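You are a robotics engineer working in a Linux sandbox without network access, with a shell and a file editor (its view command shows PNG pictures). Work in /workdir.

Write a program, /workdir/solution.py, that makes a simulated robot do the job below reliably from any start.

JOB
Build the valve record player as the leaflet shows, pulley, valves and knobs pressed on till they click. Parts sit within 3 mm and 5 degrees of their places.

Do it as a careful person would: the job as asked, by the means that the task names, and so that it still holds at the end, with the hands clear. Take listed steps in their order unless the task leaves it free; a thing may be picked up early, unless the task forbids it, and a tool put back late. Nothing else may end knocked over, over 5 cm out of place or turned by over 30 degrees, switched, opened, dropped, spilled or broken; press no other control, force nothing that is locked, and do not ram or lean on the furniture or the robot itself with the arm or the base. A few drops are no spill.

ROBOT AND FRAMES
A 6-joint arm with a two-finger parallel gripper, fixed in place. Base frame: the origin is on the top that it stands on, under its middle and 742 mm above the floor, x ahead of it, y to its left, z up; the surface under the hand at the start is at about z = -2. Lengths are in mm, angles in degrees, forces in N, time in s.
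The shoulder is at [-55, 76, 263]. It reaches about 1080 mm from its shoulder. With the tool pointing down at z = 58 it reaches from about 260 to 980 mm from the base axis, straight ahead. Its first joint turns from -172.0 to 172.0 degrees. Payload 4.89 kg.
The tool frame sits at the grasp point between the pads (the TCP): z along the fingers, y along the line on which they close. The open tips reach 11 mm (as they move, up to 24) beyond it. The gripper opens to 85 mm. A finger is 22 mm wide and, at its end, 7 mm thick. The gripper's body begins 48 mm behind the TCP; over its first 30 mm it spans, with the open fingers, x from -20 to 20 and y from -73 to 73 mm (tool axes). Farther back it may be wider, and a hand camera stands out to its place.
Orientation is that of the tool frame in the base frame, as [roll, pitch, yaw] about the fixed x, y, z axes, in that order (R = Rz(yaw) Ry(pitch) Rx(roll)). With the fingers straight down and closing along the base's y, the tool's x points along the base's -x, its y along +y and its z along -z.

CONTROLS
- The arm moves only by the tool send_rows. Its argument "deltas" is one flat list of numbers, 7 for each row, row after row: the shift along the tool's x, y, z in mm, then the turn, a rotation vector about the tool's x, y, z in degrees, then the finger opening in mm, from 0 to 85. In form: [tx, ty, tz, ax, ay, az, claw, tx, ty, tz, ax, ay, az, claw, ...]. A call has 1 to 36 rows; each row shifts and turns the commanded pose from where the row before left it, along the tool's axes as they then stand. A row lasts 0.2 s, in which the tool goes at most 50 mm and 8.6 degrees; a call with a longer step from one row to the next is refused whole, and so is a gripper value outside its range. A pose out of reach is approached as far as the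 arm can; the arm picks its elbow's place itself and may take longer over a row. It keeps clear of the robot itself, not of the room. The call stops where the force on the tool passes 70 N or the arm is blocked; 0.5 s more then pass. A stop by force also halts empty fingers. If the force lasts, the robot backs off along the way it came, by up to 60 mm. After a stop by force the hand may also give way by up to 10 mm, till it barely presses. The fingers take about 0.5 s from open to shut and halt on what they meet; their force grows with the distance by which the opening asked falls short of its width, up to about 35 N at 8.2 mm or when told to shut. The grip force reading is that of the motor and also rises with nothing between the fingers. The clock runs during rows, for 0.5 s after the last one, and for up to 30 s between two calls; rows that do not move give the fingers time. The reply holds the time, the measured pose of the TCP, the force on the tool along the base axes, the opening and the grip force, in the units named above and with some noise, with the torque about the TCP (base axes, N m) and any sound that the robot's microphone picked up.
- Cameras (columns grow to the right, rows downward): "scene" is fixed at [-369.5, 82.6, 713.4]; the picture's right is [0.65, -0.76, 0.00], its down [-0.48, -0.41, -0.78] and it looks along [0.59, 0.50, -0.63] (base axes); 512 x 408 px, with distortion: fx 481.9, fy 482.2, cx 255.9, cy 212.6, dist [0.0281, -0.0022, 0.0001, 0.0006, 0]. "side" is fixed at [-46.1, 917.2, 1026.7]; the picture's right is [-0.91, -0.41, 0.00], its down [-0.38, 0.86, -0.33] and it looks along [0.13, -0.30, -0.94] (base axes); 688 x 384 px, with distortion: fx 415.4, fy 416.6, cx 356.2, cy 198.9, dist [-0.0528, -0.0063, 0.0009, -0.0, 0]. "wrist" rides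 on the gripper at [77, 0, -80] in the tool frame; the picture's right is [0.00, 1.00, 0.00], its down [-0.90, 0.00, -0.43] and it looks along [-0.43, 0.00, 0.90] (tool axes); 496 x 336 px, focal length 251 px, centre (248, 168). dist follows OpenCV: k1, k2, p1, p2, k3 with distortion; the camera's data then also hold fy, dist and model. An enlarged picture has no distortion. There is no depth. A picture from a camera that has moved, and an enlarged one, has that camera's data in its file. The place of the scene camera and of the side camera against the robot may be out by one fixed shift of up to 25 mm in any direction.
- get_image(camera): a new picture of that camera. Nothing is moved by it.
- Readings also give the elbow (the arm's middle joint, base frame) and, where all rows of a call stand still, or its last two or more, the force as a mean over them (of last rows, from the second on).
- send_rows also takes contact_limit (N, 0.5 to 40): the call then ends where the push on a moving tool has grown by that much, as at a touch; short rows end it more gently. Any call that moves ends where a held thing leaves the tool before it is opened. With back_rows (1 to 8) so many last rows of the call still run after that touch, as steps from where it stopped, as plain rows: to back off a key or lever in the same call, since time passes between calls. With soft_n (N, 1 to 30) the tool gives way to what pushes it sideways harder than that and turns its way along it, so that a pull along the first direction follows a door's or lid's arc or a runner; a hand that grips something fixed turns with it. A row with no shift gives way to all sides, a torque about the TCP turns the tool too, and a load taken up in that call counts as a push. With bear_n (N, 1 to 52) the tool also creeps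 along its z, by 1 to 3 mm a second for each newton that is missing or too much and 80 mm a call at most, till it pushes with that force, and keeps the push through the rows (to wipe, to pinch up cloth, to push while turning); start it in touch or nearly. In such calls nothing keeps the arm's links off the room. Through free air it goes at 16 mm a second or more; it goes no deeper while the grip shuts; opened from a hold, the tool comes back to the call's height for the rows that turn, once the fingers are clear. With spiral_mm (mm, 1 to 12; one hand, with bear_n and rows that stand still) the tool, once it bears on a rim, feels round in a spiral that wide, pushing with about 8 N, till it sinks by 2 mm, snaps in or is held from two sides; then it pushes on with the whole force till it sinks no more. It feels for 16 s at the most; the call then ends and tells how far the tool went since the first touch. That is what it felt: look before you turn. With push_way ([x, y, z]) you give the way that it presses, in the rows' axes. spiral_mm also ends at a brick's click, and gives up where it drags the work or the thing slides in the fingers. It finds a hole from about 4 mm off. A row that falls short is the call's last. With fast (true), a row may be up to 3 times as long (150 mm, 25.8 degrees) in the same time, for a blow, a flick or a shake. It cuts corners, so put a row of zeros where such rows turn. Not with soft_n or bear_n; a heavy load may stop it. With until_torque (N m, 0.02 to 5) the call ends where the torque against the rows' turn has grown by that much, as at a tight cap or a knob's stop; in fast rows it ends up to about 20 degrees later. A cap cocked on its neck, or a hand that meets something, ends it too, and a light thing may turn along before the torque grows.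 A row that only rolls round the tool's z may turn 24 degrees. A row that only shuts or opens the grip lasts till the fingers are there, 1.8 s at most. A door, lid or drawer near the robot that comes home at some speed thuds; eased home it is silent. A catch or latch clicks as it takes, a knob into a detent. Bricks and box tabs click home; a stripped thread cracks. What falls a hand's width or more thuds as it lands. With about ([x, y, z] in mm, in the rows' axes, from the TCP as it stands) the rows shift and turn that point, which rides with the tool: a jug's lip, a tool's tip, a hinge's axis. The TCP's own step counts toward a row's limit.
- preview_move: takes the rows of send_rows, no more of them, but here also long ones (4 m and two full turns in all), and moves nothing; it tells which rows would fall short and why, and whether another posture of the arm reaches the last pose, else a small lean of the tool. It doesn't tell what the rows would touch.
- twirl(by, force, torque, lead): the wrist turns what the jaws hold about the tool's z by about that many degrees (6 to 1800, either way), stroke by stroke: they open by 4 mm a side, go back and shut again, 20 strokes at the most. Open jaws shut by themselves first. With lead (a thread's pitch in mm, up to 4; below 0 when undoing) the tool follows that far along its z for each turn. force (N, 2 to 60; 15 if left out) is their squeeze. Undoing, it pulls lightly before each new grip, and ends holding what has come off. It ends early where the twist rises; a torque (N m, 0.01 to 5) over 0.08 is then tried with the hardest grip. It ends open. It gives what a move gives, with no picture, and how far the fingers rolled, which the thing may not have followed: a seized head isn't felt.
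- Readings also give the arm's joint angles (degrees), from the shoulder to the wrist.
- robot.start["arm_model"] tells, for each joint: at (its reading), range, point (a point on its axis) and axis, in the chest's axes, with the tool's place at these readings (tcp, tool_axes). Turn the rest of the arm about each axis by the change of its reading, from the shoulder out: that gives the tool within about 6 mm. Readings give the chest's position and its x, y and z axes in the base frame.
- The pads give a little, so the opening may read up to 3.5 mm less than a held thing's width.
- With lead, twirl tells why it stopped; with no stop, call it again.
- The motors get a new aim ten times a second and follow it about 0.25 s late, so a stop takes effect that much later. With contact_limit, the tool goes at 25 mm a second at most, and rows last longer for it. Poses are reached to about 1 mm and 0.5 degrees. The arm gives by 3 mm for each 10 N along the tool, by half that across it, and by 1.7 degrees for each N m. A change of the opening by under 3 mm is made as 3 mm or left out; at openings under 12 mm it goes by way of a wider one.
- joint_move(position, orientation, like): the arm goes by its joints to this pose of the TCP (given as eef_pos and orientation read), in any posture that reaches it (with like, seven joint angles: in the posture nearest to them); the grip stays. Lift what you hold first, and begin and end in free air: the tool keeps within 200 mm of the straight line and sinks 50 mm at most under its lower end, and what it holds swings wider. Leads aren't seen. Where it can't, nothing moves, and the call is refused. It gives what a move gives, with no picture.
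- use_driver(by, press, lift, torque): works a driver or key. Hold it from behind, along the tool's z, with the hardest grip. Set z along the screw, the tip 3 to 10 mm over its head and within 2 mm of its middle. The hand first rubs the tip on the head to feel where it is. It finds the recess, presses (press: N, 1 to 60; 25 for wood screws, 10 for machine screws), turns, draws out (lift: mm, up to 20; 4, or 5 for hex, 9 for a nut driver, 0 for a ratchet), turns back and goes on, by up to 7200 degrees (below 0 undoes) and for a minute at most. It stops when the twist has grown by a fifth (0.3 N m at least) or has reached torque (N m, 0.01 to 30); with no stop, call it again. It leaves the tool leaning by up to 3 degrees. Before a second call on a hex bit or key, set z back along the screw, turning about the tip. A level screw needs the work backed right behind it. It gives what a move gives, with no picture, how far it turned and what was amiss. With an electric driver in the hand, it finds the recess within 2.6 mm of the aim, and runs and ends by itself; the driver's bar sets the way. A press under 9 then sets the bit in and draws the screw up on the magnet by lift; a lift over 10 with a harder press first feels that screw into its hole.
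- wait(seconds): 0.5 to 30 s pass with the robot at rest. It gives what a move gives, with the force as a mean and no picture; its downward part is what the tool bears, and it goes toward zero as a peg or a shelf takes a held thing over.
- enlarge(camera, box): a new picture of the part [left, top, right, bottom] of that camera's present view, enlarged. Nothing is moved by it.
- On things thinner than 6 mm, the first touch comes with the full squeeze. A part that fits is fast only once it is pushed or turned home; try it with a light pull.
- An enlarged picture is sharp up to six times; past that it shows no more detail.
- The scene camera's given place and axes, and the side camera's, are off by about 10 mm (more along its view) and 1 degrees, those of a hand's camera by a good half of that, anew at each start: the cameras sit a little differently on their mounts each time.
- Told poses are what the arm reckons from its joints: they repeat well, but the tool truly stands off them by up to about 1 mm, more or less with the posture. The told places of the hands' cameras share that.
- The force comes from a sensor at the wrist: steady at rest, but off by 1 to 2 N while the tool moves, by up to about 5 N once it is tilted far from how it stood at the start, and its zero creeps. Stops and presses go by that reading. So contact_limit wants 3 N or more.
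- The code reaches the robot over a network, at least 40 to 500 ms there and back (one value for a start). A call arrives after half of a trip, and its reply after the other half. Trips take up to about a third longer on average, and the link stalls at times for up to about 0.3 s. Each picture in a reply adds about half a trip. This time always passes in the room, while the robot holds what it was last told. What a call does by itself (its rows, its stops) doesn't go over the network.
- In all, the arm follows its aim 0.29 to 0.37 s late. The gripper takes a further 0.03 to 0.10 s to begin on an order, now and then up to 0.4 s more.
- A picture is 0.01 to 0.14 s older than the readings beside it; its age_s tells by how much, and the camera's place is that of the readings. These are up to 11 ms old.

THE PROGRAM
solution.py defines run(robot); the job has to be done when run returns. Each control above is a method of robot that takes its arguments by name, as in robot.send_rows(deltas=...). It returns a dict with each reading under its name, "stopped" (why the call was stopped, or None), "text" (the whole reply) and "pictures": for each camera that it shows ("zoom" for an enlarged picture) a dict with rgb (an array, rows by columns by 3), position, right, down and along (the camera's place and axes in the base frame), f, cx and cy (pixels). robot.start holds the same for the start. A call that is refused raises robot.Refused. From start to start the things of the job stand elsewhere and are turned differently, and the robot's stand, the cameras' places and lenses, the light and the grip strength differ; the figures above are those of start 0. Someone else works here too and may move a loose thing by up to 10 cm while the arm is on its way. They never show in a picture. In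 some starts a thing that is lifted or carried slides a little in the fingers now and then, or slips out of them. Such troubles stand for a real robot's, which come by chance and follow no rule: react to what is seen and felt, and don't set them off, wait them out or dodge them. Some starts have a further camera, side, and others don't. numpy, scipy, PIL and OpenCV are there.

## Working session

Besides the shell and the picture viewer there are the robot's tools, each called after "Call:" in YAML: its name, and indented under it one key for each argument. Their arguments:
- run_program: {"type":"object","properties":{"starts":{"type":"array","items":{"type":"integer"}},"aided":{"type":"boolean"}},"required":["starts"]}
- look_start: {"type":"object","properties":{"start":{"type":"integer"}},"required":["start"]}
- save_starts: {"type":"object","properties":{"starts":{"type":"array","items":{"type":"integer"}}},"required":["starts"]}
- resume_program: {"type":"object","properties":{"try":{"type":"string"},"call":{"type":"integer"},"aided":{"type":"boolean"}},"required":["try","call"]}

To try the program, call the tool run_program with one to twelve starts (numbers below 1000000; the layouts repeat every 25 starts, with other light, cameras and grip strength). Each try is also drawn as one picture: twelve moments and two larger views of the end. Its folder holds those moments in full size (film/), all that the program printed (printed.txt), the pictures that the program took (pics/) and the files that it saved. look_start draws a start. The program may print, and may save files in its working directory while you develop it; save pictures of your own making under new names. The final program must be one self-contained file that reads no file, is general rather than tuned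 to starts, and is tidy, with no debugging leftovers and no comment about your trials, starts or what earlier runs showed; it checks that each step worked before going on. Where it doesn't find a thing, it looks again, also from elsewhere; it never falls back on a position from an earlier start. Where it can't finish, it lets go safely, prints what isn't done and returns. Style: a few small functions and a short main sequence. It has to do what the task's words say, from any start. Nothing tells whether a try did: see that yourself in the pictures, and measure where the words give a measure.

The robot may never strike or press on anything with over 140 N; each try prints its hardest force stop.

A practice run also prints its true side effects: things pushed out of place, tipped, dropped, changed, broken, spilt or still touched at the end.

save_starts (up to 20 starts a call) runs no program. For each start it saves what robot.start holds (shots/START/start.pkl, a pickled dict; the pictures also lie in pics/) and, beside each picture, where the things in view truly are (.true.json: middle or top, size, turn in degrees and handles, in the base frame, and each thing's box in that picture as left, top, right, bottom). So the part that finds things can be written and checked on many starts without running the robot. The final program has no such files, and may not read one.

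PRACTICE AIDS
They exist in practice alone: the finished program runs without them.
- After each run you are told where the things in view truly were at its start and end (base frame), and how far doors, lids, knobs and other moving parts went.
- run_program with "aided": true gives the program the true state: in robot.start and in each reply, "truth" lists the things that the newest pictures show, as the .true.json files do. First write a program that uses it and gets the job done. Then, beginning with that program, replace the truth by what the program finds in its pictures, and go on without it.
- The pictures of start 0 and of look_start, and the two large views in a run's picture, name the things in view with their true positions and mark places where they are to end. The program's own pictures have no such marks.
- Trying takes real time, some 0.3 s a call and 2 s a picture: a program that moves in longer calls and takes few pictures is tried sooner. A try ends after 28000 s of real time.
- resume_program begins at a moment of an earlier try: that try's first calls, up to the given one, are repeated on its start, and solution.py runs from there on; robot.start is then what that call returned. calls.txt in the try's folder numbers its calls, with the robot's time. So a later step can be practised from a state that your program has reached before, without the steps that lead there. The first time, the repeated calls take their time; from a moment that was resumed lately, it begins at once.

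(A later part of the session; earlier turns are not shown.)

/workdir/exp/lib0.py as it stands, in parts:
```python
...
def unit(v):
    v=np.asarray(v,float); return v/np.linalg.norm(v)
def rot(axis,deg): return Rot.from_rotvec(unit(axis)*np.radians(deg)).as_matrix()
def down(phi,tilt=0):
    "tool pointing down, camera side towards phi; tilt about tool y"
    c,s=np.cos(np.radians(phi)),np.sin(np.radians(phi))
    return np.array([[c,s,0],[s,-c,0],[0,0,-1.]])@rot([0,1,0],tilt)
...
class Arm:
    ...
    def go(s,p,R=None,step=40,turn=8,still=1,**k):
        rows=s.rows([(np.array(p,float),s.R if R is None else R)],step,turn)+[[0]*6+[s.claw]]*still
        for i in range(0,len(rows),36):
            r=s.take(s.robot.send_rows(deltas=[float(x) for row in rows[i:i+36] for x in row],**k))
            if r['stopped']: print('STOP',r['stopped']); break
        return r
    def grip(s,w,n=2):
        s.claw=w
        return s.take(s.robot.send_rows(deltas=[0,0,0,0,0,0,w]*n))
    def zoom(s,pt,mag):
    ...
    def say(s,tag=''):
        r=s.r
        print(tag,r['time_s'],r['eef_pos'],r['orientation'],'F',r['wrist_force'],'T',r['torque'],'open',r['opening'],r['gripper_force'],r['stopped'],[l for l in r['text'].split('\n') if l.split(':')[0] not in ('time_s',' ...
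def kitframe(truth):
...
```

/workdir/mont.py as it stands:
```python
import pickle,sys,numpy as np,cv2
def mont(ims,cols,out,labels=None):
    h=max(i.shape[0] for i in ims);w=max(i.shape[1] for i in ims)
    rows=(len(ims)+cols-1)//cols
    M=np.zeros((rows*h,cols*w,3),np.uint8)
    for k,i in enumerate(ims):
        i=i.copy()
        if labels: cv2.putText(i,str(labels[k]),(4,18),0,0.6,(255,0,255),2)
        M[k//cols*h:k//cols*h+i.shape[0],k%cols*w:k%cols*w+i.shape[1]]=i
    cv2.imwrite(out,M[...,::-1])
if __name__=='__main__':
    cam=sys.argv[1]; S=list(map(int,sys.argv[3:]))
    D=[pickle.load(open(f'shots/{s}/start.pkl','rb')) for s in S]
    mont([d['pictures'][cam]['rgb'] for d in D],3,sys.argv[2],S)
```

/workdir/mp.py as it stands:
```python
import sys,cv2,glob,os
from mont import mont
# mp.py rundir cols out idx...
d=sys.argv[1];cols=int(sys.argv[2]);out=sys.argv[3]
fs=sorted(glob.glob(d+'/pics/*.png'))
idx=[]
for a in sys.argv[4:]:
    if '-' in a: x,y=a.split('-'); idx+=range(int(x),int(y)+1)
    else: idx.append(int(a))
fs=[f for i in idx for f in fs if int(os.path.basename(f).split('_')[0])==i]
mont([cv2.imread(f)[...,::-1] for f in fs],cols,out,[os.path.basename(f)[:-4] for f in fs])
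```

View /workdir/v/a.png

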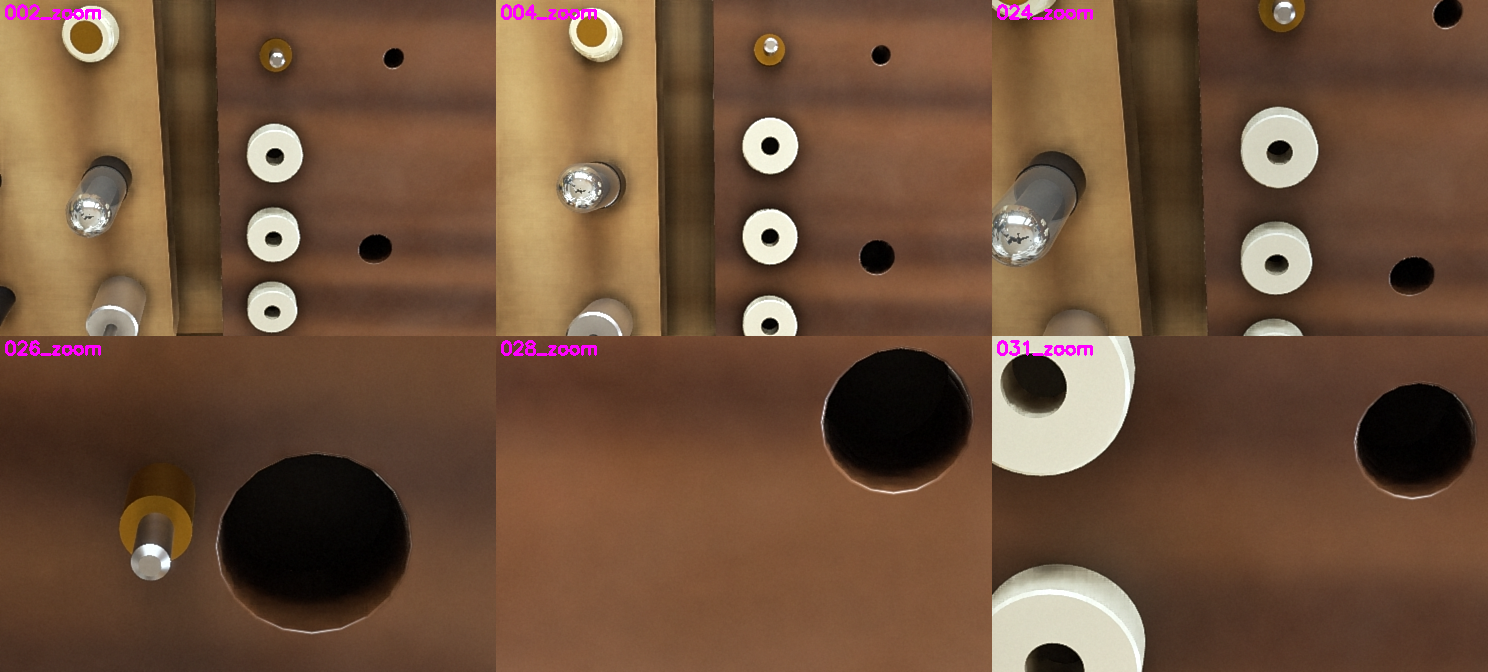

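View /workdir/v/b.png

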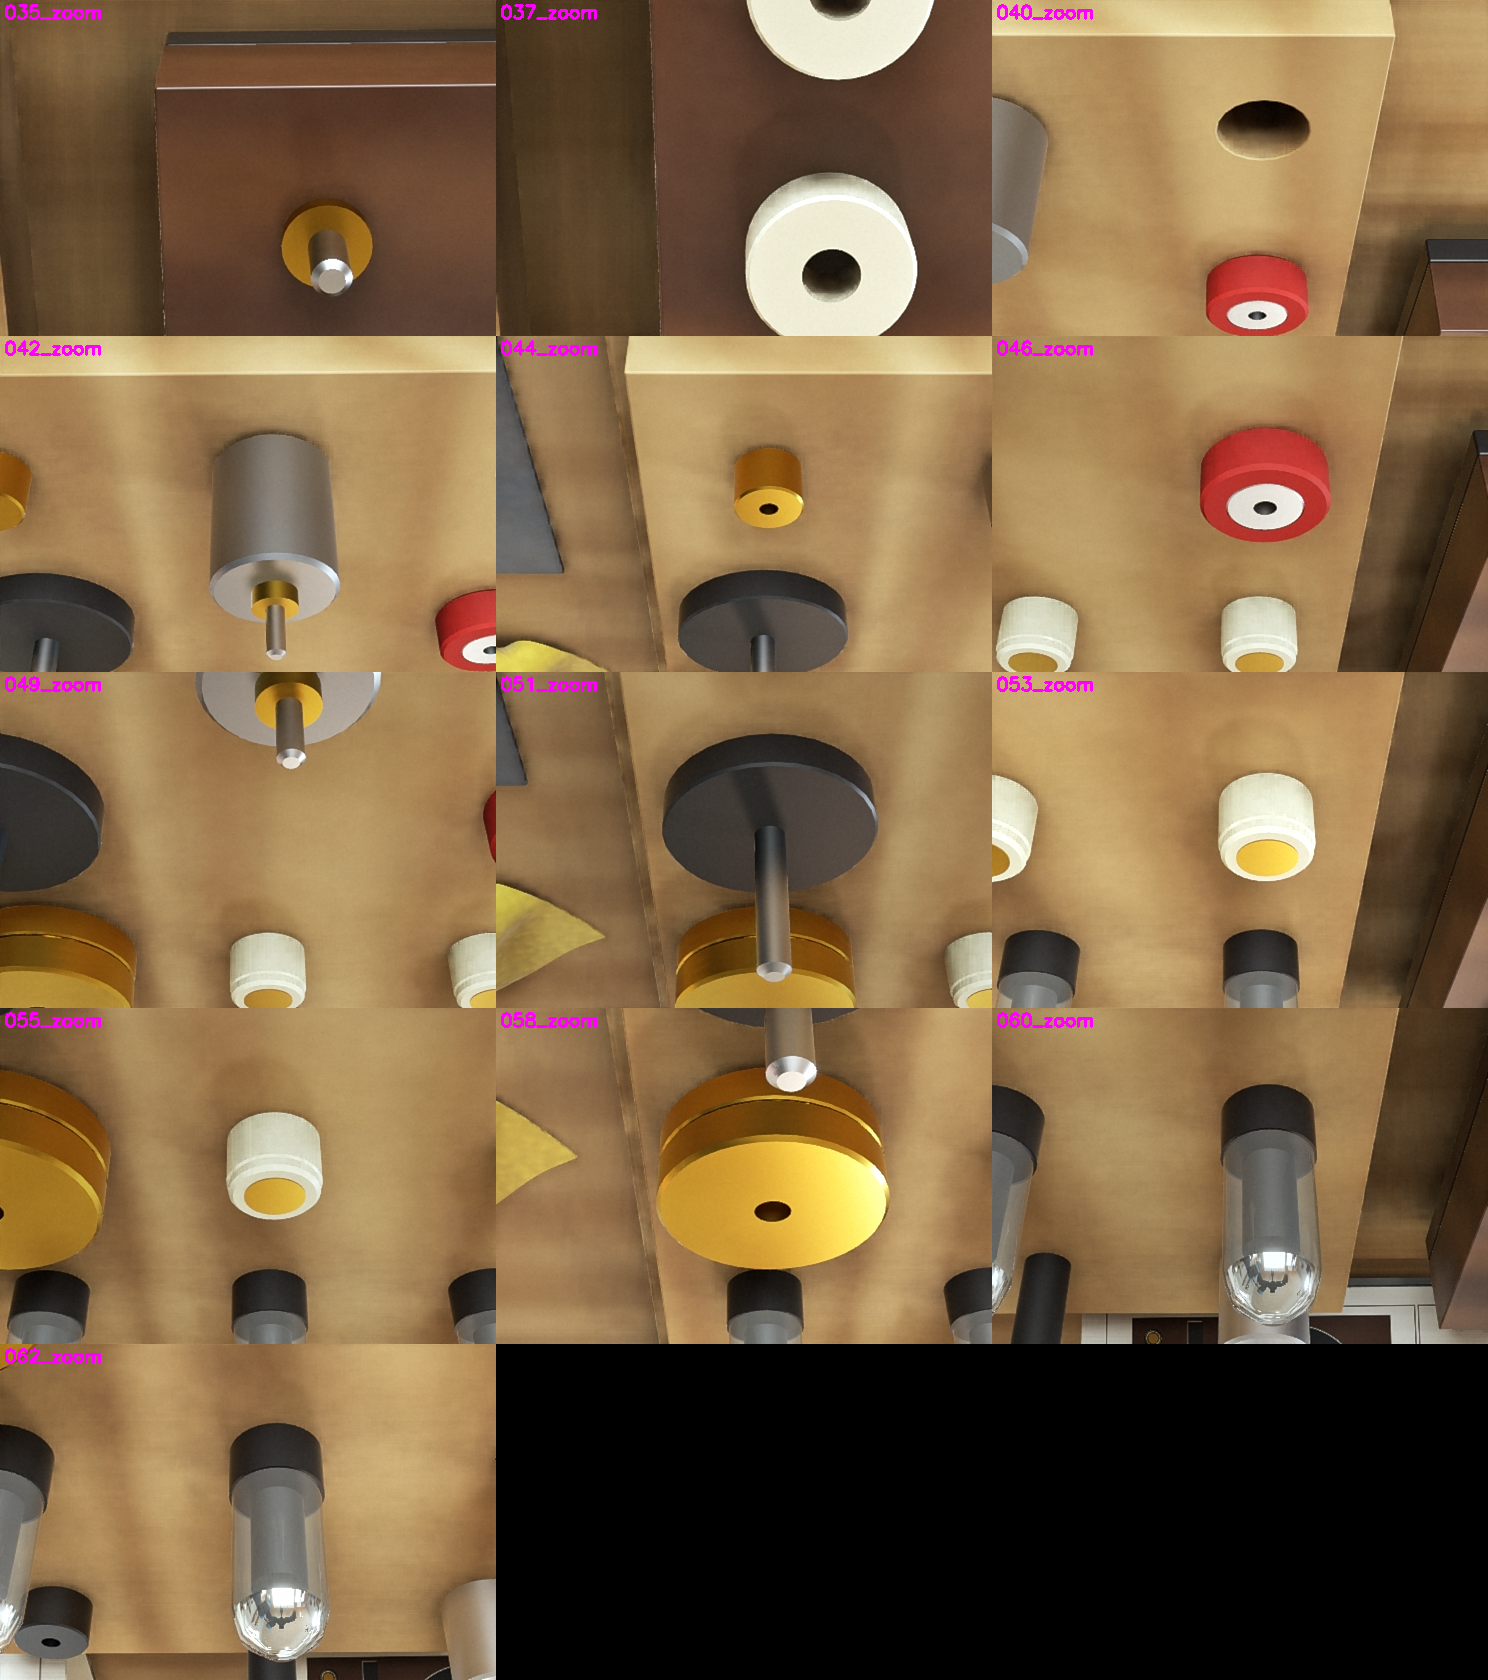

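View /workdir/v/c.png

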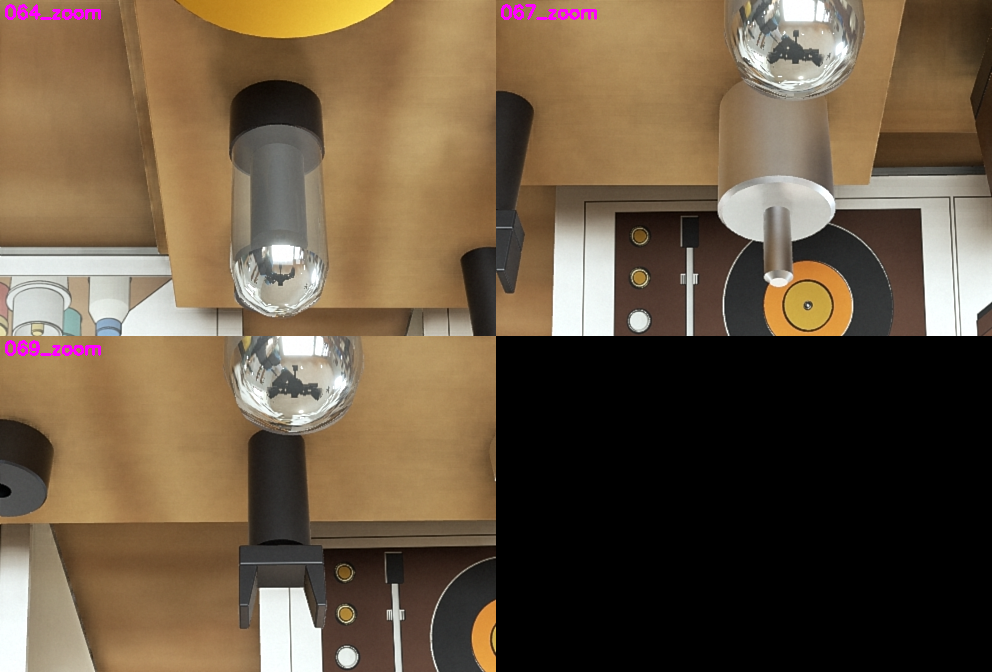

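```bash
cd /workdir; python3 mp.py runs/005_start0 3 v/c.png 71-81
```

```text
(no output)
```

View /workdir/v/c.png

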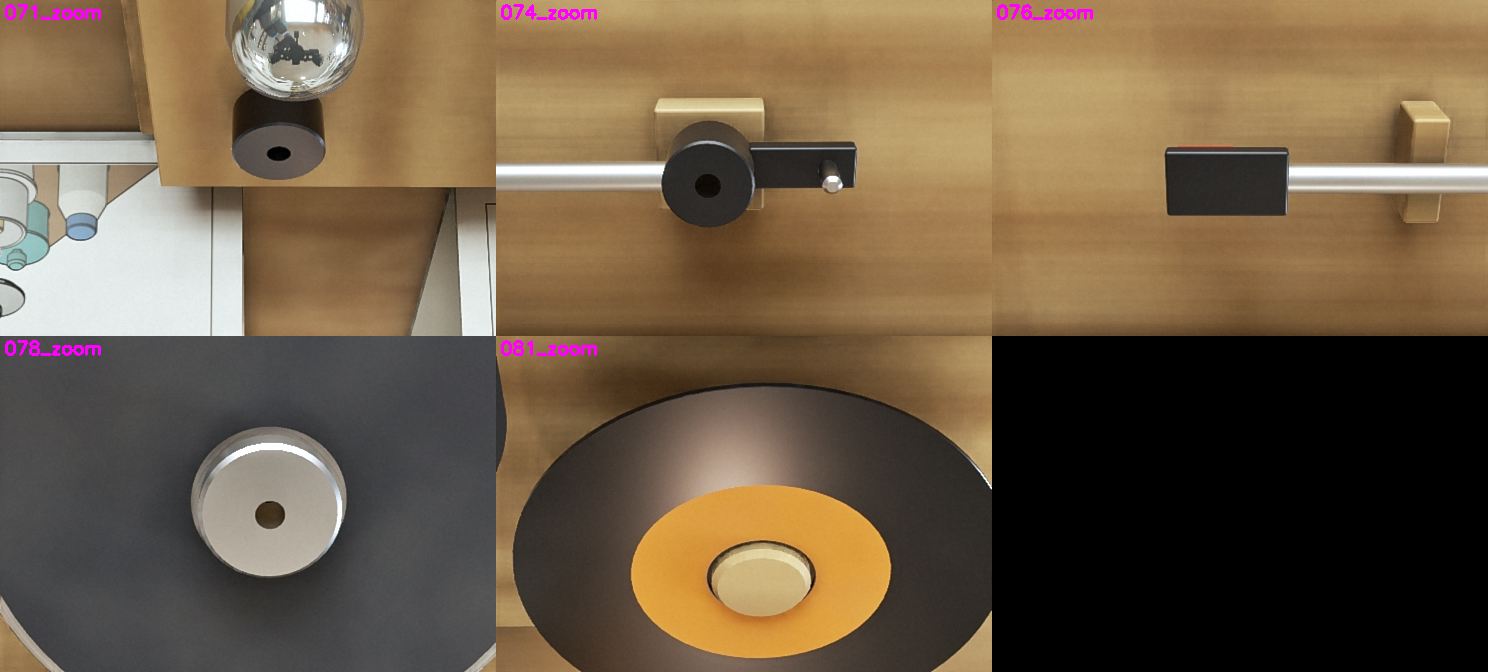

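```bash
cd /workdir; cat > exp/vis0.py <<'E'
import numpy as np, cv2, json, glob, os, pickle
from scipy.spatial.transform import Rotation as Rot
from scipy.optimize import least_squares
class Pic:
    fix=np.zeros(7)
    def __init__(s,f):
        d=json.load(open(f[:-4]+'.json')); s.rgb=cv2.imread(f)[...,::-1].copy(); s.name=os.path.basename(f)[:3]
        s.p0=np.array(d['position']); s.R0=Rot.from_matrix(np.array([d['right'],d['down'],d['along']]).T).as_matrix()
        s.f=d['f']; s.c=np.array([d['cx'],d['cy']])-0.5
    def pose(s,fix=None):
        fix=s.fix if fix is None else fix
        return s.p0+s.R0@fix[:3], s.R0@Rot.from_rotvec(np.radians(fix[3:6])).as_matrix(), s.f*(1+fix[6]/100)
    def proj(s,P,fix=None):
        p,R,f=s.pose(fix); q=(np.asarray(P)-p)@R
        return q[...,:2]/q[...,2:]*f+s.c
    def ray(s,uv):
        p,R,f=s.pose(); d=R@np.r_[(np.array(uv)-s.c)/f,1]; return p,d/np.linalg.norm(d)
    def onz(s,uv,z):
        p,d=s.ray(uv); return p+d*(z-p[2])/d[2]
def load(run): return {int(os.path.basename(f)[:3]):Pic(f) for f in sorted(glob.glob(run+'/pics/*zoom.png'))}
def circle(c,r,n=48):
    t=np.linspace(0,2*np.pi,n,endpoint=False)
    return np.array(c)+r*np.c_[np.cos(t),np.sin(t),0*t], np.c_[-np.sin(t),np.cos(t),0*t]
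def normals(pic,P,T):
    uv=pic.proj(P); t=pic.proj(P+T*0.1)-uv; t/=np.linalg.norm(t,axis=1)[:,None]
    return uv,np.c_[-t[:,1],t[:,0]]
def edges(pic,uv,n,L,pol=0):
    o=np.arange(-L-1,L+1.01,0.5)
    xy=(uv[:,None]+o[None,:,None]*n[:,None]).astype(np.float32)
    s=cv2.remap(cv2.GaussianBlur(pic.rgb.astype(np.float32),(0,0),0.8),xy[...,0],xy[...,1],cv2.INTER_LINEAR)
    d=s[:,2:]-s[:,:-2]; g=np.linalg.norm(d,axis=2) if pol==0 else pol*d.sum(2)
    k=g[:,1:-1].argmax(1)+1; i=np.arange(len(k))
    a,b,c=g[i,k-1],g[i,k],g[i,k+1]
    off=o[k+1]+0.5*np.clip(0.5*(a-c)/np.minimum(a-2*b+c,-1e-6),-1,1)
    h,w=pic.rgb.shape[:2]
    ok=(b>6)&(xy.min((1,2))>0)&(xy[...,0].max(1)<w-1)&(xy[...,1].max(1)<h-1)
    return uv+off[:,None]*n,ok
def tri(obs):
    A=np.zeros((3,3));b=np.zeros(3)
    for pic,uv in obs:
        p,d=pic.ray(uv);M=np.eye(3)-np.outer(d,d);A+=M;b+=M@p
    return np.linalg.solve(A,b)
E
cat > exp/ba1.py <<'E'
from vis0 import *
P=load('runs/005_start0')
F={'s1':tri([(P[2],(275,156)),(P[4],(274,145))]),'s2':tri([(P[2],(273,239)),(P[4],(274,237))]),'s3':tri([(P[2],(272,311)),(P[4],(274,325))]),
 'rest':tri([(P[2],(393,58)),(P[4],(385,55))]),'pil':tri([(P[2],(375,248)),(P[4],(381,257))])}
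print(F)
names=list(F); X=np.array([np.r_[F[n],r] for n,r in zip(names,[4.5,4.5,4.5,4.5,8.5])])
views=[2,4,7,9,12,14,16,19,21,24,31,33,37]
# dark blobs
obs=[]
for v in views:
    g=P[v].rgb.astype(float).max(2)
    m=(g<45).astype(np.uint8)
    n,l,st,ce=cv2.connectedComponentsWithStats(m)
    for j in range(5):
        uv=P[v].proj(X[j,:3]); sc=P[v].f/np.linalg.norm(X[j,:3]-P[v].p0)
        c=[(np.linalg.norm(ce[i]-uv),i) for i in range(1,n) if 0.25<st[i,4]/(np.pi*(X[j,3]*sc)**2)<1.5]
        if c and min(c)[0]<14*sc and (15<uv[0]<480) and 15<uv[1]<320: obs.append((v,j,ce[min(c)[1]]))
def res(x):
    return np.concatenate([P[v].proj(x[6+3*j:9+3*j],np.r_[x[:6],0])-uv for v,j,uv in obs])
s=least_squares(res,np.r_[np.zeros(6),X[:,:3].ravel()],loss='soft_l1'); print(len(obs),s.x.round(2),np.abs(s.fun).mean())
Pic.fix=np.r_[s.x[:6],0]; X[:,:3]=s.x[6:].reshape(-1,3)
for it in range(3):
    obs=[]
    for v in views:
        for j in range(5):
            c=X[j].copy(); sc=P[v].f/np.linalg.norm(X[j,:3]-P[v].p0)
            for L in (1.5,0.8):
                uv,n=normals(P[v],*circle(c[:3],c[3])); e,ok=edges(P[v],uv,n,int(L*sc+1),1)
                if ok.sum()<40: break
                s=least_squares(lambda x:((P[v].proj(circle([x[0],x[1],c[2]],x[2])[0])-e)*n).sum(1)[ok],c[[0,1,3]],loss='cauchy',f_scale=0.4)
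                c[[0,1,3]]=s.x
            else: obs.append((v,j,P[v].proj(c[:3]),sc,c[3]))
    for wf in (0,1):
        def res(x):
            return np.concatenate([(P[v].proj(x[7+3*j:10+3*j],np.r_[x[:6],x[6]*wf])-uv)/sc for v,j,uv,sc,r in obs])
        s=least_squares(res,np.r_[Pic.fix,X[:,:3].ravel()],loss='soft_l1'); print(len(obs),s.x[:7].round(2),np.abs(s.fun).mean())
    Pic.fix=s.x[:7]; X[:,:3]=s.x[7:].reshape(-1,3)
print(X.round(2))
for o,r in zip(obs,s.fun.reshape(-1,2)): print(o[0],o[1],round(o[4],2),r.round(2))
E
PYTHONPATH=exp python3 exp/ba1.py
```

```text
Traceback (most recent call last):
  File "/workdir/exp/ba1.py", line 1, in <module>
    from vis0 import *
  File "/workdir/exp/vis0.py", line 1, in <module>
    import numpy as np, cv2, json, glob, os, pickle
ModuleNotFoundError: No module named 'cv2'
```

```bash
cd /workdir; echo $PYTHONPATH; python3 exp/ba1.py
```

```text
{'s1': array([278.29153098, 491.3964915 ,  57.70618244]), 's2': array([320.00031804, 488.39296751,  58.19549822]), 's3': array([361.21238868, 485.65867774,  57.70363691]), 'rest': array([240.45471781, 545.77709942,  47.13598689]), 'pil': array([334.71401127, 539.39300645,  46.54114862])}
47 [-5.9800e+00 -2.5300e+00 -2.2400e+00  9.0000e-02  2.6000e-01  9.0000e-02
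  2.7470e+02  4.8718e+02  5.5110e+01  3.1670e+02  4.8430e+02  5.5390e+01
  3.5855e+02  4.8122e+02  5.5710e+01  2.3639e+02  5.4168e+02  4.7050e+01
  3.3114e+02  5.3540e+02  4.6040e+01] 0.38266388496055126
47 [-6.05 -3.44 -1.74 -0.06  0.27  0.12 -0.  ] 0.06422823034635089
47 [-6.1  -3.44 -2.42 -0.05  0.28  0.12  0.33] 0.06357450585552286
48 [-6.06000e+00 -3.44000e+00 -1.80000e+00 -6.00000e-02  2.70000e-01
  1.10000e-01  6.64603e+03] 0.06326459693660696
48 [-6.1  -3.44 -2.47 -0.05  0.28  0.11  0.34] 0.06217989279072187
48 [-6.07000e+00 -3.44000e+00 -1.80000e+00 -6.00000e-02  2.70000e-01
  1.10000e-01  9.30432e+03] 0.06204017558959816
48 [-6.11 -3.44 -2.42 -0.05  0.28  0.11  0.32] 0.06111034697442436
[[274.82 486.85  56.78   4.5 ]
 [316.74 483.98  56.73   4.5 ]
 [358.64 481.07  56.53   4.5 ]
 [236.42 541.66  46.92   4.5 ]
 [331.18 535.18  46.59   8.5 ]]
2 0 4.11 [-0.12 -0.18]
2 1 4.05 [-0.1  -0.08]
2 2 4.02 [-0.09 -0.09]
2 3 4.25 [-0.19 -0.15]
2 4 8.17 [-0.08 -0.15]
4 0 4.07 [ 0.09 -0.02]
4 1 4.09 [ 0.09 -0.03]
4 3 4.29 [0.02 0.05]
4 4 8.18 [0.05 0.02]
7 0 4.13 [0.08 0.07]
7 1 4.14 [0.11 0.04]
7 2 4.13 [0.09 0.02]
7 3 4.3 [0.08 0.14]
7 4 8.17 [0.16 0.12]
9 0 4.12 [-0.02  0.07]
9 1 4.04 [0.06 0.12]
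9 2 4.02 [0.08 0.11]
9 4 8.18 [0.08 0.05]
12 0 4.11 [-0.05 -0.04]
12 1 4.08 [-0.04  0.03]
12 2 4.08 [-0.07  0.01]
12 3 4.22 [-0.03 -0.04]
12 4 8.13 [-0.07  0.02]
14 0 4.1 [-0.03  0.02]
14 1 4.1 [-0.04  0.02]
14 2 4.09 [ 0.   -0.02]
14 3 4.16 [-0.09  0.03]
14 4 8.17 [-0.05 -0.02]
16 0 4.06 [0.07 0.01]
16 1 4.08 [ 0.04 -0.01]
16 2 4.1 [ 0.1  -0.03]
16 3 4.17 [ 0.02 -0.  ]
16 4 8.16 [ 0.03 -0.01]
19 0 4.09 [-0.06 -0.02]
19 1 4.1 [-0.05 -0.01]
19 2 4.11 [-0.04 -0.02]
19 3 4.21 [0.04 0.04]
19 4 8.21 [0.04 0.  ]
21 0 4.2 [-0.08  0.07]
21 1 4.2 [-0.01  0.1 ]
21 2 4.2 [0.06 0.1 ]
24 0 4.19 [-0.03  0.03]
24 1 4.15 [0.01 0.04]
24 4 8.26 [-0.05 -0.02]
31 1 4.3 [-0.01 -0.01]
31 4 8.33 [ 0.03 -0.11]
33 3 4.36 [ 0.17 -0.07]
37 1 4.31 [-0.19 -0.18]
```

```bash
cd /workdir; cat > exp/m1.py <<'E'
from vis0 import *
np.set_printoptions(suppress=True,precision=2)
P=load('runs/005_start0'); Pic.fix=np.array([-6.07,-3.44,-1.8,-0.06,0.27,0.11,0])
def fitc(v,uv,z,r,pol=1,Ls=(1.5,0.8,0.5)):
    p=P[v]; c=np.r_[p.onz(uv,z),r]; sc=p.f/np.linalg.norm(c[:3]-p.p0)
    for L in Ls:
        uv,n=normals(p,*circle(c[:3],c[3])); e,ok=edges(p,uv,n,int(L*sc+1),pol)
        s=least_squares(lambda x:((p.proj(circle([x[0],x[1],c[2]],x[2])[0])-e)*n).sum(1)[ok],c[[0,1,3]],loss='cauchy',f_scale=0.4)
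        c[[0,1,3]]=s.x
    return c
o=fitc(28,(400,85),47,11.4)[:3]*[1,1,0]
a=np.array([358.64,481.07])-[274.82,486.85]; yaw=np.arctan2(a[1],a[0])-np.pi/2
R=Rot.from_rotvec([0,0,yaw]).as_matrix(); print(o,np.degrees(yaw))
k=lambda c: np.r_[R.T@(c[:3]-o),c[3:]]
for n,*a in [('main',28,(400,85),47,11.4),('motorhole',26,(313,207),47,14.4),('pil',31,(422,104),47,8.4),('rest',4,(385,55),47,4.4),('s1',4,(274,145),57,4.3),('s2',37,(335,275),57,4.3),('s2o',37,(335,275),57,12.5,-1),
  ('bearhole',40,(271,129),35,11.5),('pulley',44,(272,172),47,2.3),('idler',46,(273,171),47,2.8),('idlerw',46,(273,171),47,9,-1),('knob1',53,(275,185),51,7),('knob2',55,(274,188),51,7),('weight',58,(276,203),55,4),('cw',71,(279,153),48,2.9),('piv',74,(212,185),33,3.3),('pivo',74,(212,185),33,12),('plat',78,(270,178),44,3.9),('lab',81,(265,235),49,45,-1),('hubdisc',51,(273,155),43,25,1),('kn1',35,(327,248),49,7,-1),('kn2',4,(273,49),49,7,-1)]:
    print(n,k(fitc(*a)))
for n,v,uv,z in [('plinthFR',35,(157,88),47),('traycorner',40,(402,36),35),('traycorner2',44,(130,38),35),('traycorner3',71,(160,186),35),('idlerpin',26,(151,227),77),('idlerpost',26,(156,194),63),('idlerfoot',26,(161,159),47),('head',76,(174,182),30),('tail',74,(360,165),25),('tailpin',74,(337,185),38),('pillartop',67,(282,279),82),('motortop',42,(276,320),84),('hubtop',51,(278,304),80),('knobpin',35,(332,281),60)]:
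    print(n,k(P[v].onz(uv,z)))
print(k(tri([(P[2],(277,61)),(P[4],(274,45)),(P[24],(292,13))])))
for t in json.load(open('shots/0/pics/000_scene.true.json'))['things']: print(t['name'],k(np.array(t['centre'])))
d=pickle.load(open('shots/20/start.pkl','rb'))['pictures']['scene']; print({a:b for a,b in d.items() if a!='rgb'})
E
python3 exp/m1.py
```

```text
[272.26 661.01   0.  ] -93.94471704145917
main [ 0.    0.   47.   10.25]
motorhole [-88.55  85.91  47.    14.34]
pil [121.56  67.44  47.     8.31]
rest [121.53 -27.63  47.     4.29]
s1 [173.67  14.55  57.     4.06]
s2 [173.36  56.65  57.     4.3 ]
s2o [173.4   56.37  57.    12.52]
bearhole [ 255.03 -177.71   35.     10.88]
pulley [ 385.19 -177.57   47.      2.12]
idler [ 255.1  -107.54   47.      2.61]
idlerw [ 254.99 -107.84   47.      8.72]
knob1 [254.77 -37.15  51.     7.17]
knob2 [319.7  -37.17  51.     7.14]
weight [384.84 -37.56  55.     4.03]
cw [384.76 103.06  48.     2.75]
piv [ -20.13 -166.07   33.      3.38]
pivo [ -19.97 -165.89   33.     11.87]
plat [-244.98 -132.14   44.      3.89]
lab [-245.12   55.88   49.     46.  ]
hubdisc [ 384.94 -106.18   43.     24.46]
kn1 [173.78 -72.18  49.     7.08]
kn2 [173.58 -29.67  49.     7.07]
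plinthFR [199.28 -97.48  47.  ]
traycorner [ 228.39 -208.91   35.  ]
traycorner2 [ 415.54 -208.93   35.  ]
traycorner3 [415.73 134.51  35.  ]
idlerpin [-66.27  76.    77.  ]
idlerpost [-66.05  77.07  63.  ]
idlerfoot [-65.84  77.81  47.  ]
head [ 140.14 -166.28   30.  ]
tail [ -60.14 -168.56   25.  ]
tailpin [ -52.43 -168.01   38.  ]
pillartop [254.57 101.2   82.  ]
motortop [ 320.18 -177.68   84.  ]
hubtop [ 385.   -107.44   80.  ]
knobpin [173.67 -71.6   60.  ]
[173.56 -29.31  61.92]
main bearing [ 320.57 -258.82   13.  ]
spindle hub [ 385.28 -107.01   45.  ]
drive motor [ 319.92 -176.67   60.  ]
vinyl single [-245.42   55.98   48.  ]
idler wheel [ 254.97 -106.98   41.  ]
arm pillar [254.49 103.49  49.  ]
platter [-244.53 -131.4    34.  ]
record weight [385.46 -36.83  45.  ]
tone arm [  40.58 -166.87   29.  ]
arm rest [319.68 102.97  50.  ]
counterweight [384.8  103.45  42.  ]
motor pulley [ 385.04 -176.19   41.  ]
radio valve [255.32  33.38  58.  ]
radio valve [320.51  32.86  58.  ]
radio valve [384.63  33.27  58.  ]
control knob [255.14 -36.8   43.  ]
{'position': array([-367.7,  432.6,  484. ]), 'right': array([-0.09, -1.  ,  0.  ]), 'down': array([-0.37,  0.03, -0.93]), 'along': array([ 0.92, -0.08, -0.37]), 'f': 553.1, 'cx': 255.9, 'cy': 212.6, 'fy': 553.4, 'dist': array([ 0.03, -0.  ,  0.  ,  0.  ,  0.  ]), 'model': 'radial', 'age_s': 0.038}
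```

```bash
cd /workdir; cat >> exp/lib0.py <<'E'
SL={'drive motor':(320,-177),'idler wheel':(255,-107),'platter':(-245,-131.5),'record weight':(385,-37),'arm rest':(320,103),'counterweight':(385,103),'motor pulley':(385,-177),'vinyl single':(-245,56)}
def kitframe(truth):
    A=np.array([SL[t['name']] for t in truth if t['name'] in SL]); B=np.array([t['centre'][:2] for t in truth if t['name'] in SL])
    a=(A-A.mean(0))@[1,1j]; b=(B-B.mean(0))@[1,1j]; yaw=np.degrees(np.angle((b*a.conj()).sum()))
    Rk=rot(Z,yaw); o=np.r_[B.mean(0),0]-Rk@np.r_[A.mean(0),0]
    return (lambda x,y,z: o+Rk@np.array([x,y,z],float)),yaw
E
cat > exp/e2.py <<'E'
def szoom(a,pt,mag):
    c=a.robot.start['pictures']['scene']; q=pt-c['position']
    u=c['cx']+c['f']*(q@c['right'])/(q@c['along']); v=c['cy']+c['f']*(q@c['down'])/(q@c['along'])
    w,h=256/mag,204/mag
    u=np.clip(u,w,512-w); v=np.clip(v,h,408-h)
    a.robot.enlarge(camera='scene',box=[float(u-w),float(v-h),float(u+w),float(v+h)])
    a.log.append((a.p,a.R,'scene',a.r['joint angles'],a.r['opening']))
def run(robot):
    a=Arm(robot); K,yaw=kitframe(a.truth)
    R0=down(yaw-90)
    c=robot.start['pictures']['scene']
    show=c['position']+430*unit(c['along']-0.1*c['down'])
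    x=unit(c['position']-show); y=unit(np.cross(-Z,x)); RS=np.array([x,y,np.cross(x,y)]).T
    # gripper
    a.go(show+RS[:,2]*60,RS)
    for w in (85,50,25,0):
        a.grip(w); a.say(); szoom(a,show,2.5); robot.get_image(camera='wrist')
    szoom(a,show,1)
    a.go(a.p,RS@rot(Z,-90)); szoom(a,show,2); szoom(a,show,1)
    for name,x,y,ztip,d in [('motor',320,-177,50,28),('pulley',385,-177,37,16),('idler',255,-107,38,30),('knob',255,-37,40,22),('weight',385,-37,43,52),('valve',255,33,52,22),('rest',320,103,70,18),('cw',385,103,39,22),('bearing',0,0,20,28),('hub',0,0,50,7),('pillar',0,0,42,26),('arm',30,-166.5,17,7)]:
        p=K(x,y,0)
        if x==0: p=np.array([t['centre'] for t in a.truth if name in t['name']][0])*[1,1,0]
        tip=24-13*(d/85)**2.2
        R=R0 if name!='arm' else down(yaw)
        a.claw=d+16
        a.go(p+Z*200,R); a.go(p+Z*(ztip+tip+35),R); a.go(p+Z*(ztip+tip),R,contact_limit=8); a.say(name)
        a.grip(max(d-8,0)); a.say(); p0=a.p
        a.go(p0+Z*40,R,step=10); a.go(p+Z*200,R); a.zoom(a.p+a.R[:,2]*20,2)
        a.go(show-RS[:,2]*25,RS); szoom(a,show,5 if name!='arm' else 3)
        a.go(show-(RS@rot([0,1,0],30))[:,2]*25,RS@rot([0,1,0],30)); szoom(a,show,5 if name!='arm' else 3)
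        if name in('rest','arm'):
            a.go(show-RS[:,2]*25,RS@rot(Z,-90)); szoom(a,show,5 if name!='arm' else 1.8)
            if name=='arm':
                szoom(a,show+a.R[:,0]*80,5); szoom(a,show-a.R[:,0]*60,5)
        a.go(p+Z*200,R); a.go(p0+Z*35,R); a.go(p0,R,contact_limit=8); a.say()
        a.grip(d+16); a.go(p+Z*200,R)
        a.truth=robot.start['truth']
    pickle.dump(a.log,open('log.pkl','wb'))
E
cat exp/lib0.py exp/e2.py > solution.py
```

```text
(no output)
```

Call:
run_program:
  starts: [20]
  aided: true

```text
start 20: the program ran to its end; ended at 326 s after 215 calls; force stops 0; side effects: none; picture: runs/006_start20/film.png
truly, at the start (base frame, mm): main bearing middle [326.0, 431.0, 13.0], turned 115.0 degrees; spindle hub middle [232.0, 311.0, 34.0], turned 26.0 degrees; drive motor middle [280.0, 253.0, 60.0], turned -133.0 degrees; vinyl single middle [837.0, 505.0, 48.0], turned -133.0 degrees; idler wheel middle [375.0, 253.0, 41.0], turned -133.0 degrees; arm pillar middle [583.0, 110.0, 41.0], turned -137.0 degrees; platter middle [700.0, 634.0, 34.0], turned -133.0 degrees; record weight middle [338.0, 110.0, 45.0], turned -133.0 degrees; tone arm middle [479.0, 451.0, 29.0], turned -43.0 degrees; arm rest middle [484.0, 62.0, 50.0], turned -133.0 degrees; counterweight middle [440.0, 14.0, 42.0], turned -133.0 degrees; motor pulley middle [235.0, 206.0, 41.0], turned -133.0 degrees; radio valve middle [478.0, 157.0, 58.0], turned -133.0 degrees; radio valve middle [433.0, 109.0, 58.0], turned -133.0 degrees; radio valve middle [389.0, 62.0, 58.0], turned -133.0 degrees; control knob middle [426.0, 205.0, 43.0], turned -133.0 degrees
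truly, at the end (base frame, mm): main bearing middle [326.0, 431.0, 13.0], turned 115.0 degrees; spindle hub middle [232.0, 312.0, 34.0], turned 27.0 degrees; drive motor middle [280.0, 253.0, 60.0], turned -133.0 degrees; vinyl single middle [837.0, 505.0, 48.0], turned -133.0 degrees; idler wheel middle [376.0, 254.0, 41.0], turned -133.0 degrees; arm pillar middle [611.0, 110.0, 11.0], turned -36.0 degrees; platter middle [700.0, 634.0, 34.0], turned -133.0 degrees; record weight middle [338.0, 111.0, 45.0], turned -133.0 degrees; tone arm middle [479.0, 450.0, 29.0], turned -43.0 degrees; arm rest middle [484.0, 61.0, 50.0], turned -133.0 degrees; counterweight middle [440.0, 14.0, 42.0], turned -133.0 degrees; motor pulley middle [235.0, 206.0, 41.0], turned -133.0 degrees; radio valve middle [478.0, 157.0, 58.0], turned -133.0 degrees; radio valve middle [433.0, 109.0, 58.0], turned -133.0 degrees; radio valve middle [389.0, 62.0, 58.0], turned -133.0 degrees; control knob middle [428.0, 206.0, 43.0], turned -146.0 degrees
1, 136.5] F [0.2, 0.3, 0.9] T [-0.04, 0.02, 0.02] open 18.0 27.6 None ['mean force: [0.09, 0.12, 0.8]']
 182.4 [483.7, 61.3, 94.3] [-180.0, 0.1, 136.6] F [0.2, 0.2, 0.7] T [-0.01, 0.01, 0.03] open 18.0 27.4 None []
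cw 190.8 [439.4, 14.1, 62.4] [179.9, 0.3, 136.6] F [0.0, 0.4, 0.4] T [-0.05, -0.02, 0.05] open 38.1 0.0 None []
 192.8 [439.3, 14.1, 62.5] [179.9, 0.3, 136.6] F [0.1, 0.3, 0.2] T [-0.04, -0.01, 0.04] open 22.1 42.5 None ['mean force: [0.04, 0.15, 0.4]']
 207.8 [439.1, 13.9, 62.5] [-179.9, 0.4, 136.6] F [0.5, 0.2, -0.1] T [-0.02, 0.04, 0.0] open 22.1 41.6 None []
bearing 218.5 [325.6, 431.1, 42.8] [180.0, 0.0, 137.1] F [0.7, 0.0, -0.1] T [0.0, 0.09, 0.02] open 43.5 0.1 None []
 220.5 [325.7, 431.0, 42.8] [180.0, 0.0, 137.1] F [0.5, 0.1, 0.5] T [-0.03, 0.08, 0.02] open 27.5 42.2 None ['mean force: [0.46, 0.01, 0.23]']
 236.1 [325.9, 430.9, 43.1] [-179.8, -0.2, 136.9] F [0.2, 0.2, 0.0] T [0.0, 0.02, 0.03] open 27.5 41.7 None []
hub 245.1 [232.2, 311.0, 74.2] [-179.9, 0.0, 136.4] F [0.1, 0.4, 0.6] T [-0.03, 0.02, 0.04] open 22.8 0.1 None []
 246.5 [232.3, 311.0, 74.3] [-179.9, 0.0, 136.4] F [0.6, -0.1, 0.8] T [0.01, 0.09, 0.02] open 7.1 42.8 None ['mean force: [0.29, 0.01, 0.97]']
 258.7 [232.0, 310.9, 74.6] [179.9, 0.3, 136.9] F [0.3, 0.1, -0.2] T [0.0, 0.05, 0.02] open 7.1 42.3 None []
pillar 269.1 [582.1, 110.0, 65.3] [179.8, 0.0, 137.0] F [0.1, 0.0, 0.6] T [0.01, 0.01, 0.01] open 42.2 0.0 None []
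 271.1 [582.1, 110.0, 65.5] [179.8, 0.0, 137.0] F [0.4, 0.1, 0.8] T [-0.01, 0.02, 0.0] open 25.8 42.1 None ['mean force: [0.13, 0.16, 0.88]']
STOP stopped in row 2: the force on the tool changed by as much as was asked; the commanded pose now lies on the row's line, as far along as the tool got
 288.6 [581.5, 109.8, 73.5] [179.9, -0.1, 136.8] F [0.7, 0.7, 1.0] T [-0.09, 0.02, 0.0] open 25.8 42.2 stopped in row 2: the force on the tool changed by as much as was asked; the commanded pose now lies on the row's line, as far along as the tool got ["stopped in row 2: the force on the tool changed by as much as was asked; the commanded pose now lies on the row's line, as far along as the tool got"]
arm 299.4 [485.6, 456.9, 40.8] [179.9, 0.1, -133.3] F [0.5, 0.2, 0.1] T [-0.01, 0.06, 0.03] open 23.5 0.0 None []
 300.8 [485.7, 456.9, 40.9] [179.8, 0.1, -133.3] F [0.5, 0.2, 0.4] T [-0.02, 0.07, 0.01] open 7.5 43.0 None ['mean force: [0.43, 0.26, 0.5]']
 322.2 [485.4, 457.4, 41.3] [-180.0, 0.2, -133.2] F [0.2, 0.5, 1.1] T [-0.06, 0.02, 0.01] open 7.5 42.3 None []
```

```bash
cd /workdir; cut -c1-170 runs/006_start20/printed.txt | head -24; cat > mq.py <<'E'
import sys,cv2,glob,os
from mont import mont
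# mq.py rundir cols out from to  (by order of pictures) [scale]
d=sys.argv[1];cols=int(sys.argv[2]);out=sys.argv[3]
fs=[f for f in sorted(glob.glob(d+'/pics/*.png'),key=lambda f:int(os.path.basename(f).split('_')[0])) if '/000_' not in f]
print(len(fs))
fs=fs[int(sys.argv[4]):int(sys.argv[5])]
sc=float(sys.argv[6]) if len(sys.argv)>6 else 1
mont([cv2.resize(cv2.imread(f)[...,::-1],None,fx=sc,fy=sc,interpolation=cv2.INTER_AREA) for f in fs],cols,out,[os.path.basename(f)[:-4] for f in fs])
E
python3 mq.py runs/006_start20 4 v/a.png 0 11 0.8;python3 mq.py runs/006_start20 6 v/b.png 11 54 0.55
```

```text
 2.9 [27.6, 397.6, 307.3] [179.9, -16.2, 175.2] F [0.8, 0.3, -0.4] T [-0.02, 0.11, 0.03] open 85.3 0.2 None ['mean force: [0.69, 0.24, -0.31]']
 4.9 [27.6, 397.6, 307.3] [179.9, -16.2, 175.2] F [0.7, 0.1, -0.3] T [0.0, 0.1, 0.02] open 50.3 0.1 None ['mean force: [0.68, 0.2, -0.32]']
 6.8 [27.6, 397.6, 307.3] [179.9, -16.2, 175.2] F [0.6, 0.0, -0.2] T [0.02, 0.11, 0.01] open 25.2 0.1 None ['mean force: [0.68, 0.18, -0.32]']
 8.8 [27.6, 397.6, 307.3] [179.9, -16.2, 175.2] F [0.6, 0.2, -0.5] T [0.0, 0.11, 0.02] open 0.0 31.2 None ['mean force: [0.67, 0.2, -0.34]']
motor 16.9 [49.5, 385.1, 297.3] [164.8, -1.5, -106.2] F [-0.2, 0.1, -0.3] T [0.0, -0.02, 0.02] open 44.5 0.0 None ["out of reach, approached as far as the arm can: row 1 
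 18.3 [49.5, 385.1, 297.2] [164.8, -1.5, -106.2] F [-0.1, 0.1, -0.4] T [-0.01, -0.01, 0.02] open 20.4 0.1 None ['mean force: [-0.16, -0.05, -0.32]']
 30.4 [216.7, 290.8, 236.9] [179.8, -0.1, 136.7] F [0.9, -0.3, -0.4] T [0.05, 0.11, 0.01] open 20.4 0.1 None ["out of reach, approached as far as the arm can: row 1 (row 
pulley 37.8 [235.9, 205.9, 82.6] [-179.8, -0.1, 136.8] F [0.1, -0.1, -0.2] T [0.03, 0.0, 0.02] open 32.3 0.0 None ["out of reach, approached as far as the arm can: row 1 
 39.2 [235.9, 205.9, 82.6] [-179.8, -0.1, 136.7] F [0.1, -0.2, -0.1] T [0.05, -0.01, 0.02] open 8.8 0.0 None ['mean force: [0.19, -0.13, 0.12]']
 51.2 [236.3, 205.9, 82.7] [-179.8, -0.2, 136.7] F [-0.1, 0.0, 0.1] T [0.01, -0.02, 0.03] open 8.8 0.1 None []
idler 60.1 [375.5, 252.8, 60.3] [-180.0, 0.1, 136.7] F [0.2, -0.1, -0.1] T [0.04, 0.0, 0.01] open 45.6 0.1 None []
 62.1 [375.5, 252.8, 60.4] [-180.0, 0.1, 136.7] F [0.0, -0.2, 0.6] T [0.06, 0.0, 0.02] open 29.9 42.7 None ['mean force: [0.07, -0.15, 0.33]']
 78.0 [375.5, 253.3, 60.3] [179.9, 0.2, 136.9] F [0.1, -0.1, 0.3] T [0.04, 0.0, 0.03] open 29.9 42.3 None []
knob 86.7 [426.8, 205.3, 63.2] [179.9, 0.1, 136.9] F [0.5, -0.1, 0.5] T [0.02, 0.05, 0.03] open 37.7 0.0 None []
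 88.8 [426.8, 205.4, 63.2] [179.9, 0.1, 136.9] F [0.6, -0.1, 0.6] T [0.03, 0.08, 0.04] open 22.1 42.2 None ['mean force: [0.38, 0.01, 0.66]']
 104.9 [426.9, 205.8, 63.5] [-179.7, 0.3, 136.7] F [0.5, 0.7, 0.5] T [-0.09, 0.06, 0.04] open 21.8 40.7 None []
weight 114.0 [337.9, 110.5, 63.0] [180.0, 0.1, 136.7] F [0.3, 0.1, 0.6] T [0.0, 0.03, 0.02] open 68.3 0.1 None []
 116.0 [338.2, 110.5, 63.0] [-179.9, 0.2, 136.7] F [1.4, 0.2, -0.1] T [0.01, 0.11, 0.02] open 52.0 42.3 None ['mean force: [0.0, 0.15, 1.69]']
 129.6 [338.1, 110.8, 62.8] [179.7, -0.1, 136.5] F [0.2, 0.1, -2.4] T [-0.01, 0.01, 0.02] open 52.0 42.4 None []
valve 138.7 [478.1, 156.5, 75.8] [-179.8, 0.1, 136.4] F [0.6, 0.0, 0.1] T [0.01, 0.07, 0.03] open 38.4 0.0 None []
 140.0 [478.1, 156.5, 76.0] [-179.8, 0.1, 137.0] F [0.7, -0.1, -0.3] T [0.02, 0.09, 0.04] open 20.7 37.2 None ['mean force: [0.49, 0.01, 0.15]']
 156.5 [477.8, 156.3, 76.2] [179.8, 0.0, 137.1] F [0.1, -0.3, 0.4] T [0.04, 0.01, 0.05] open 20.7 37.4 None []
rest 165.1 [483.9, 61.5, 94.3] [179.7, -0.1, 136.5] F [0.4, 0.1, 0.4] T [-0.03, 0.04, 0.03] open 34.3 0.0 None []
 166.5 [483.9, 61.5, 94.5] [179.7, -0.1, 136.5] F [0.2, 0.3, 0.9] T [-0.04, 0.02, 0.02] open 18.0 27.6 None ['mean force: [0.09, 0.12, 0.8]']
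51
51
```

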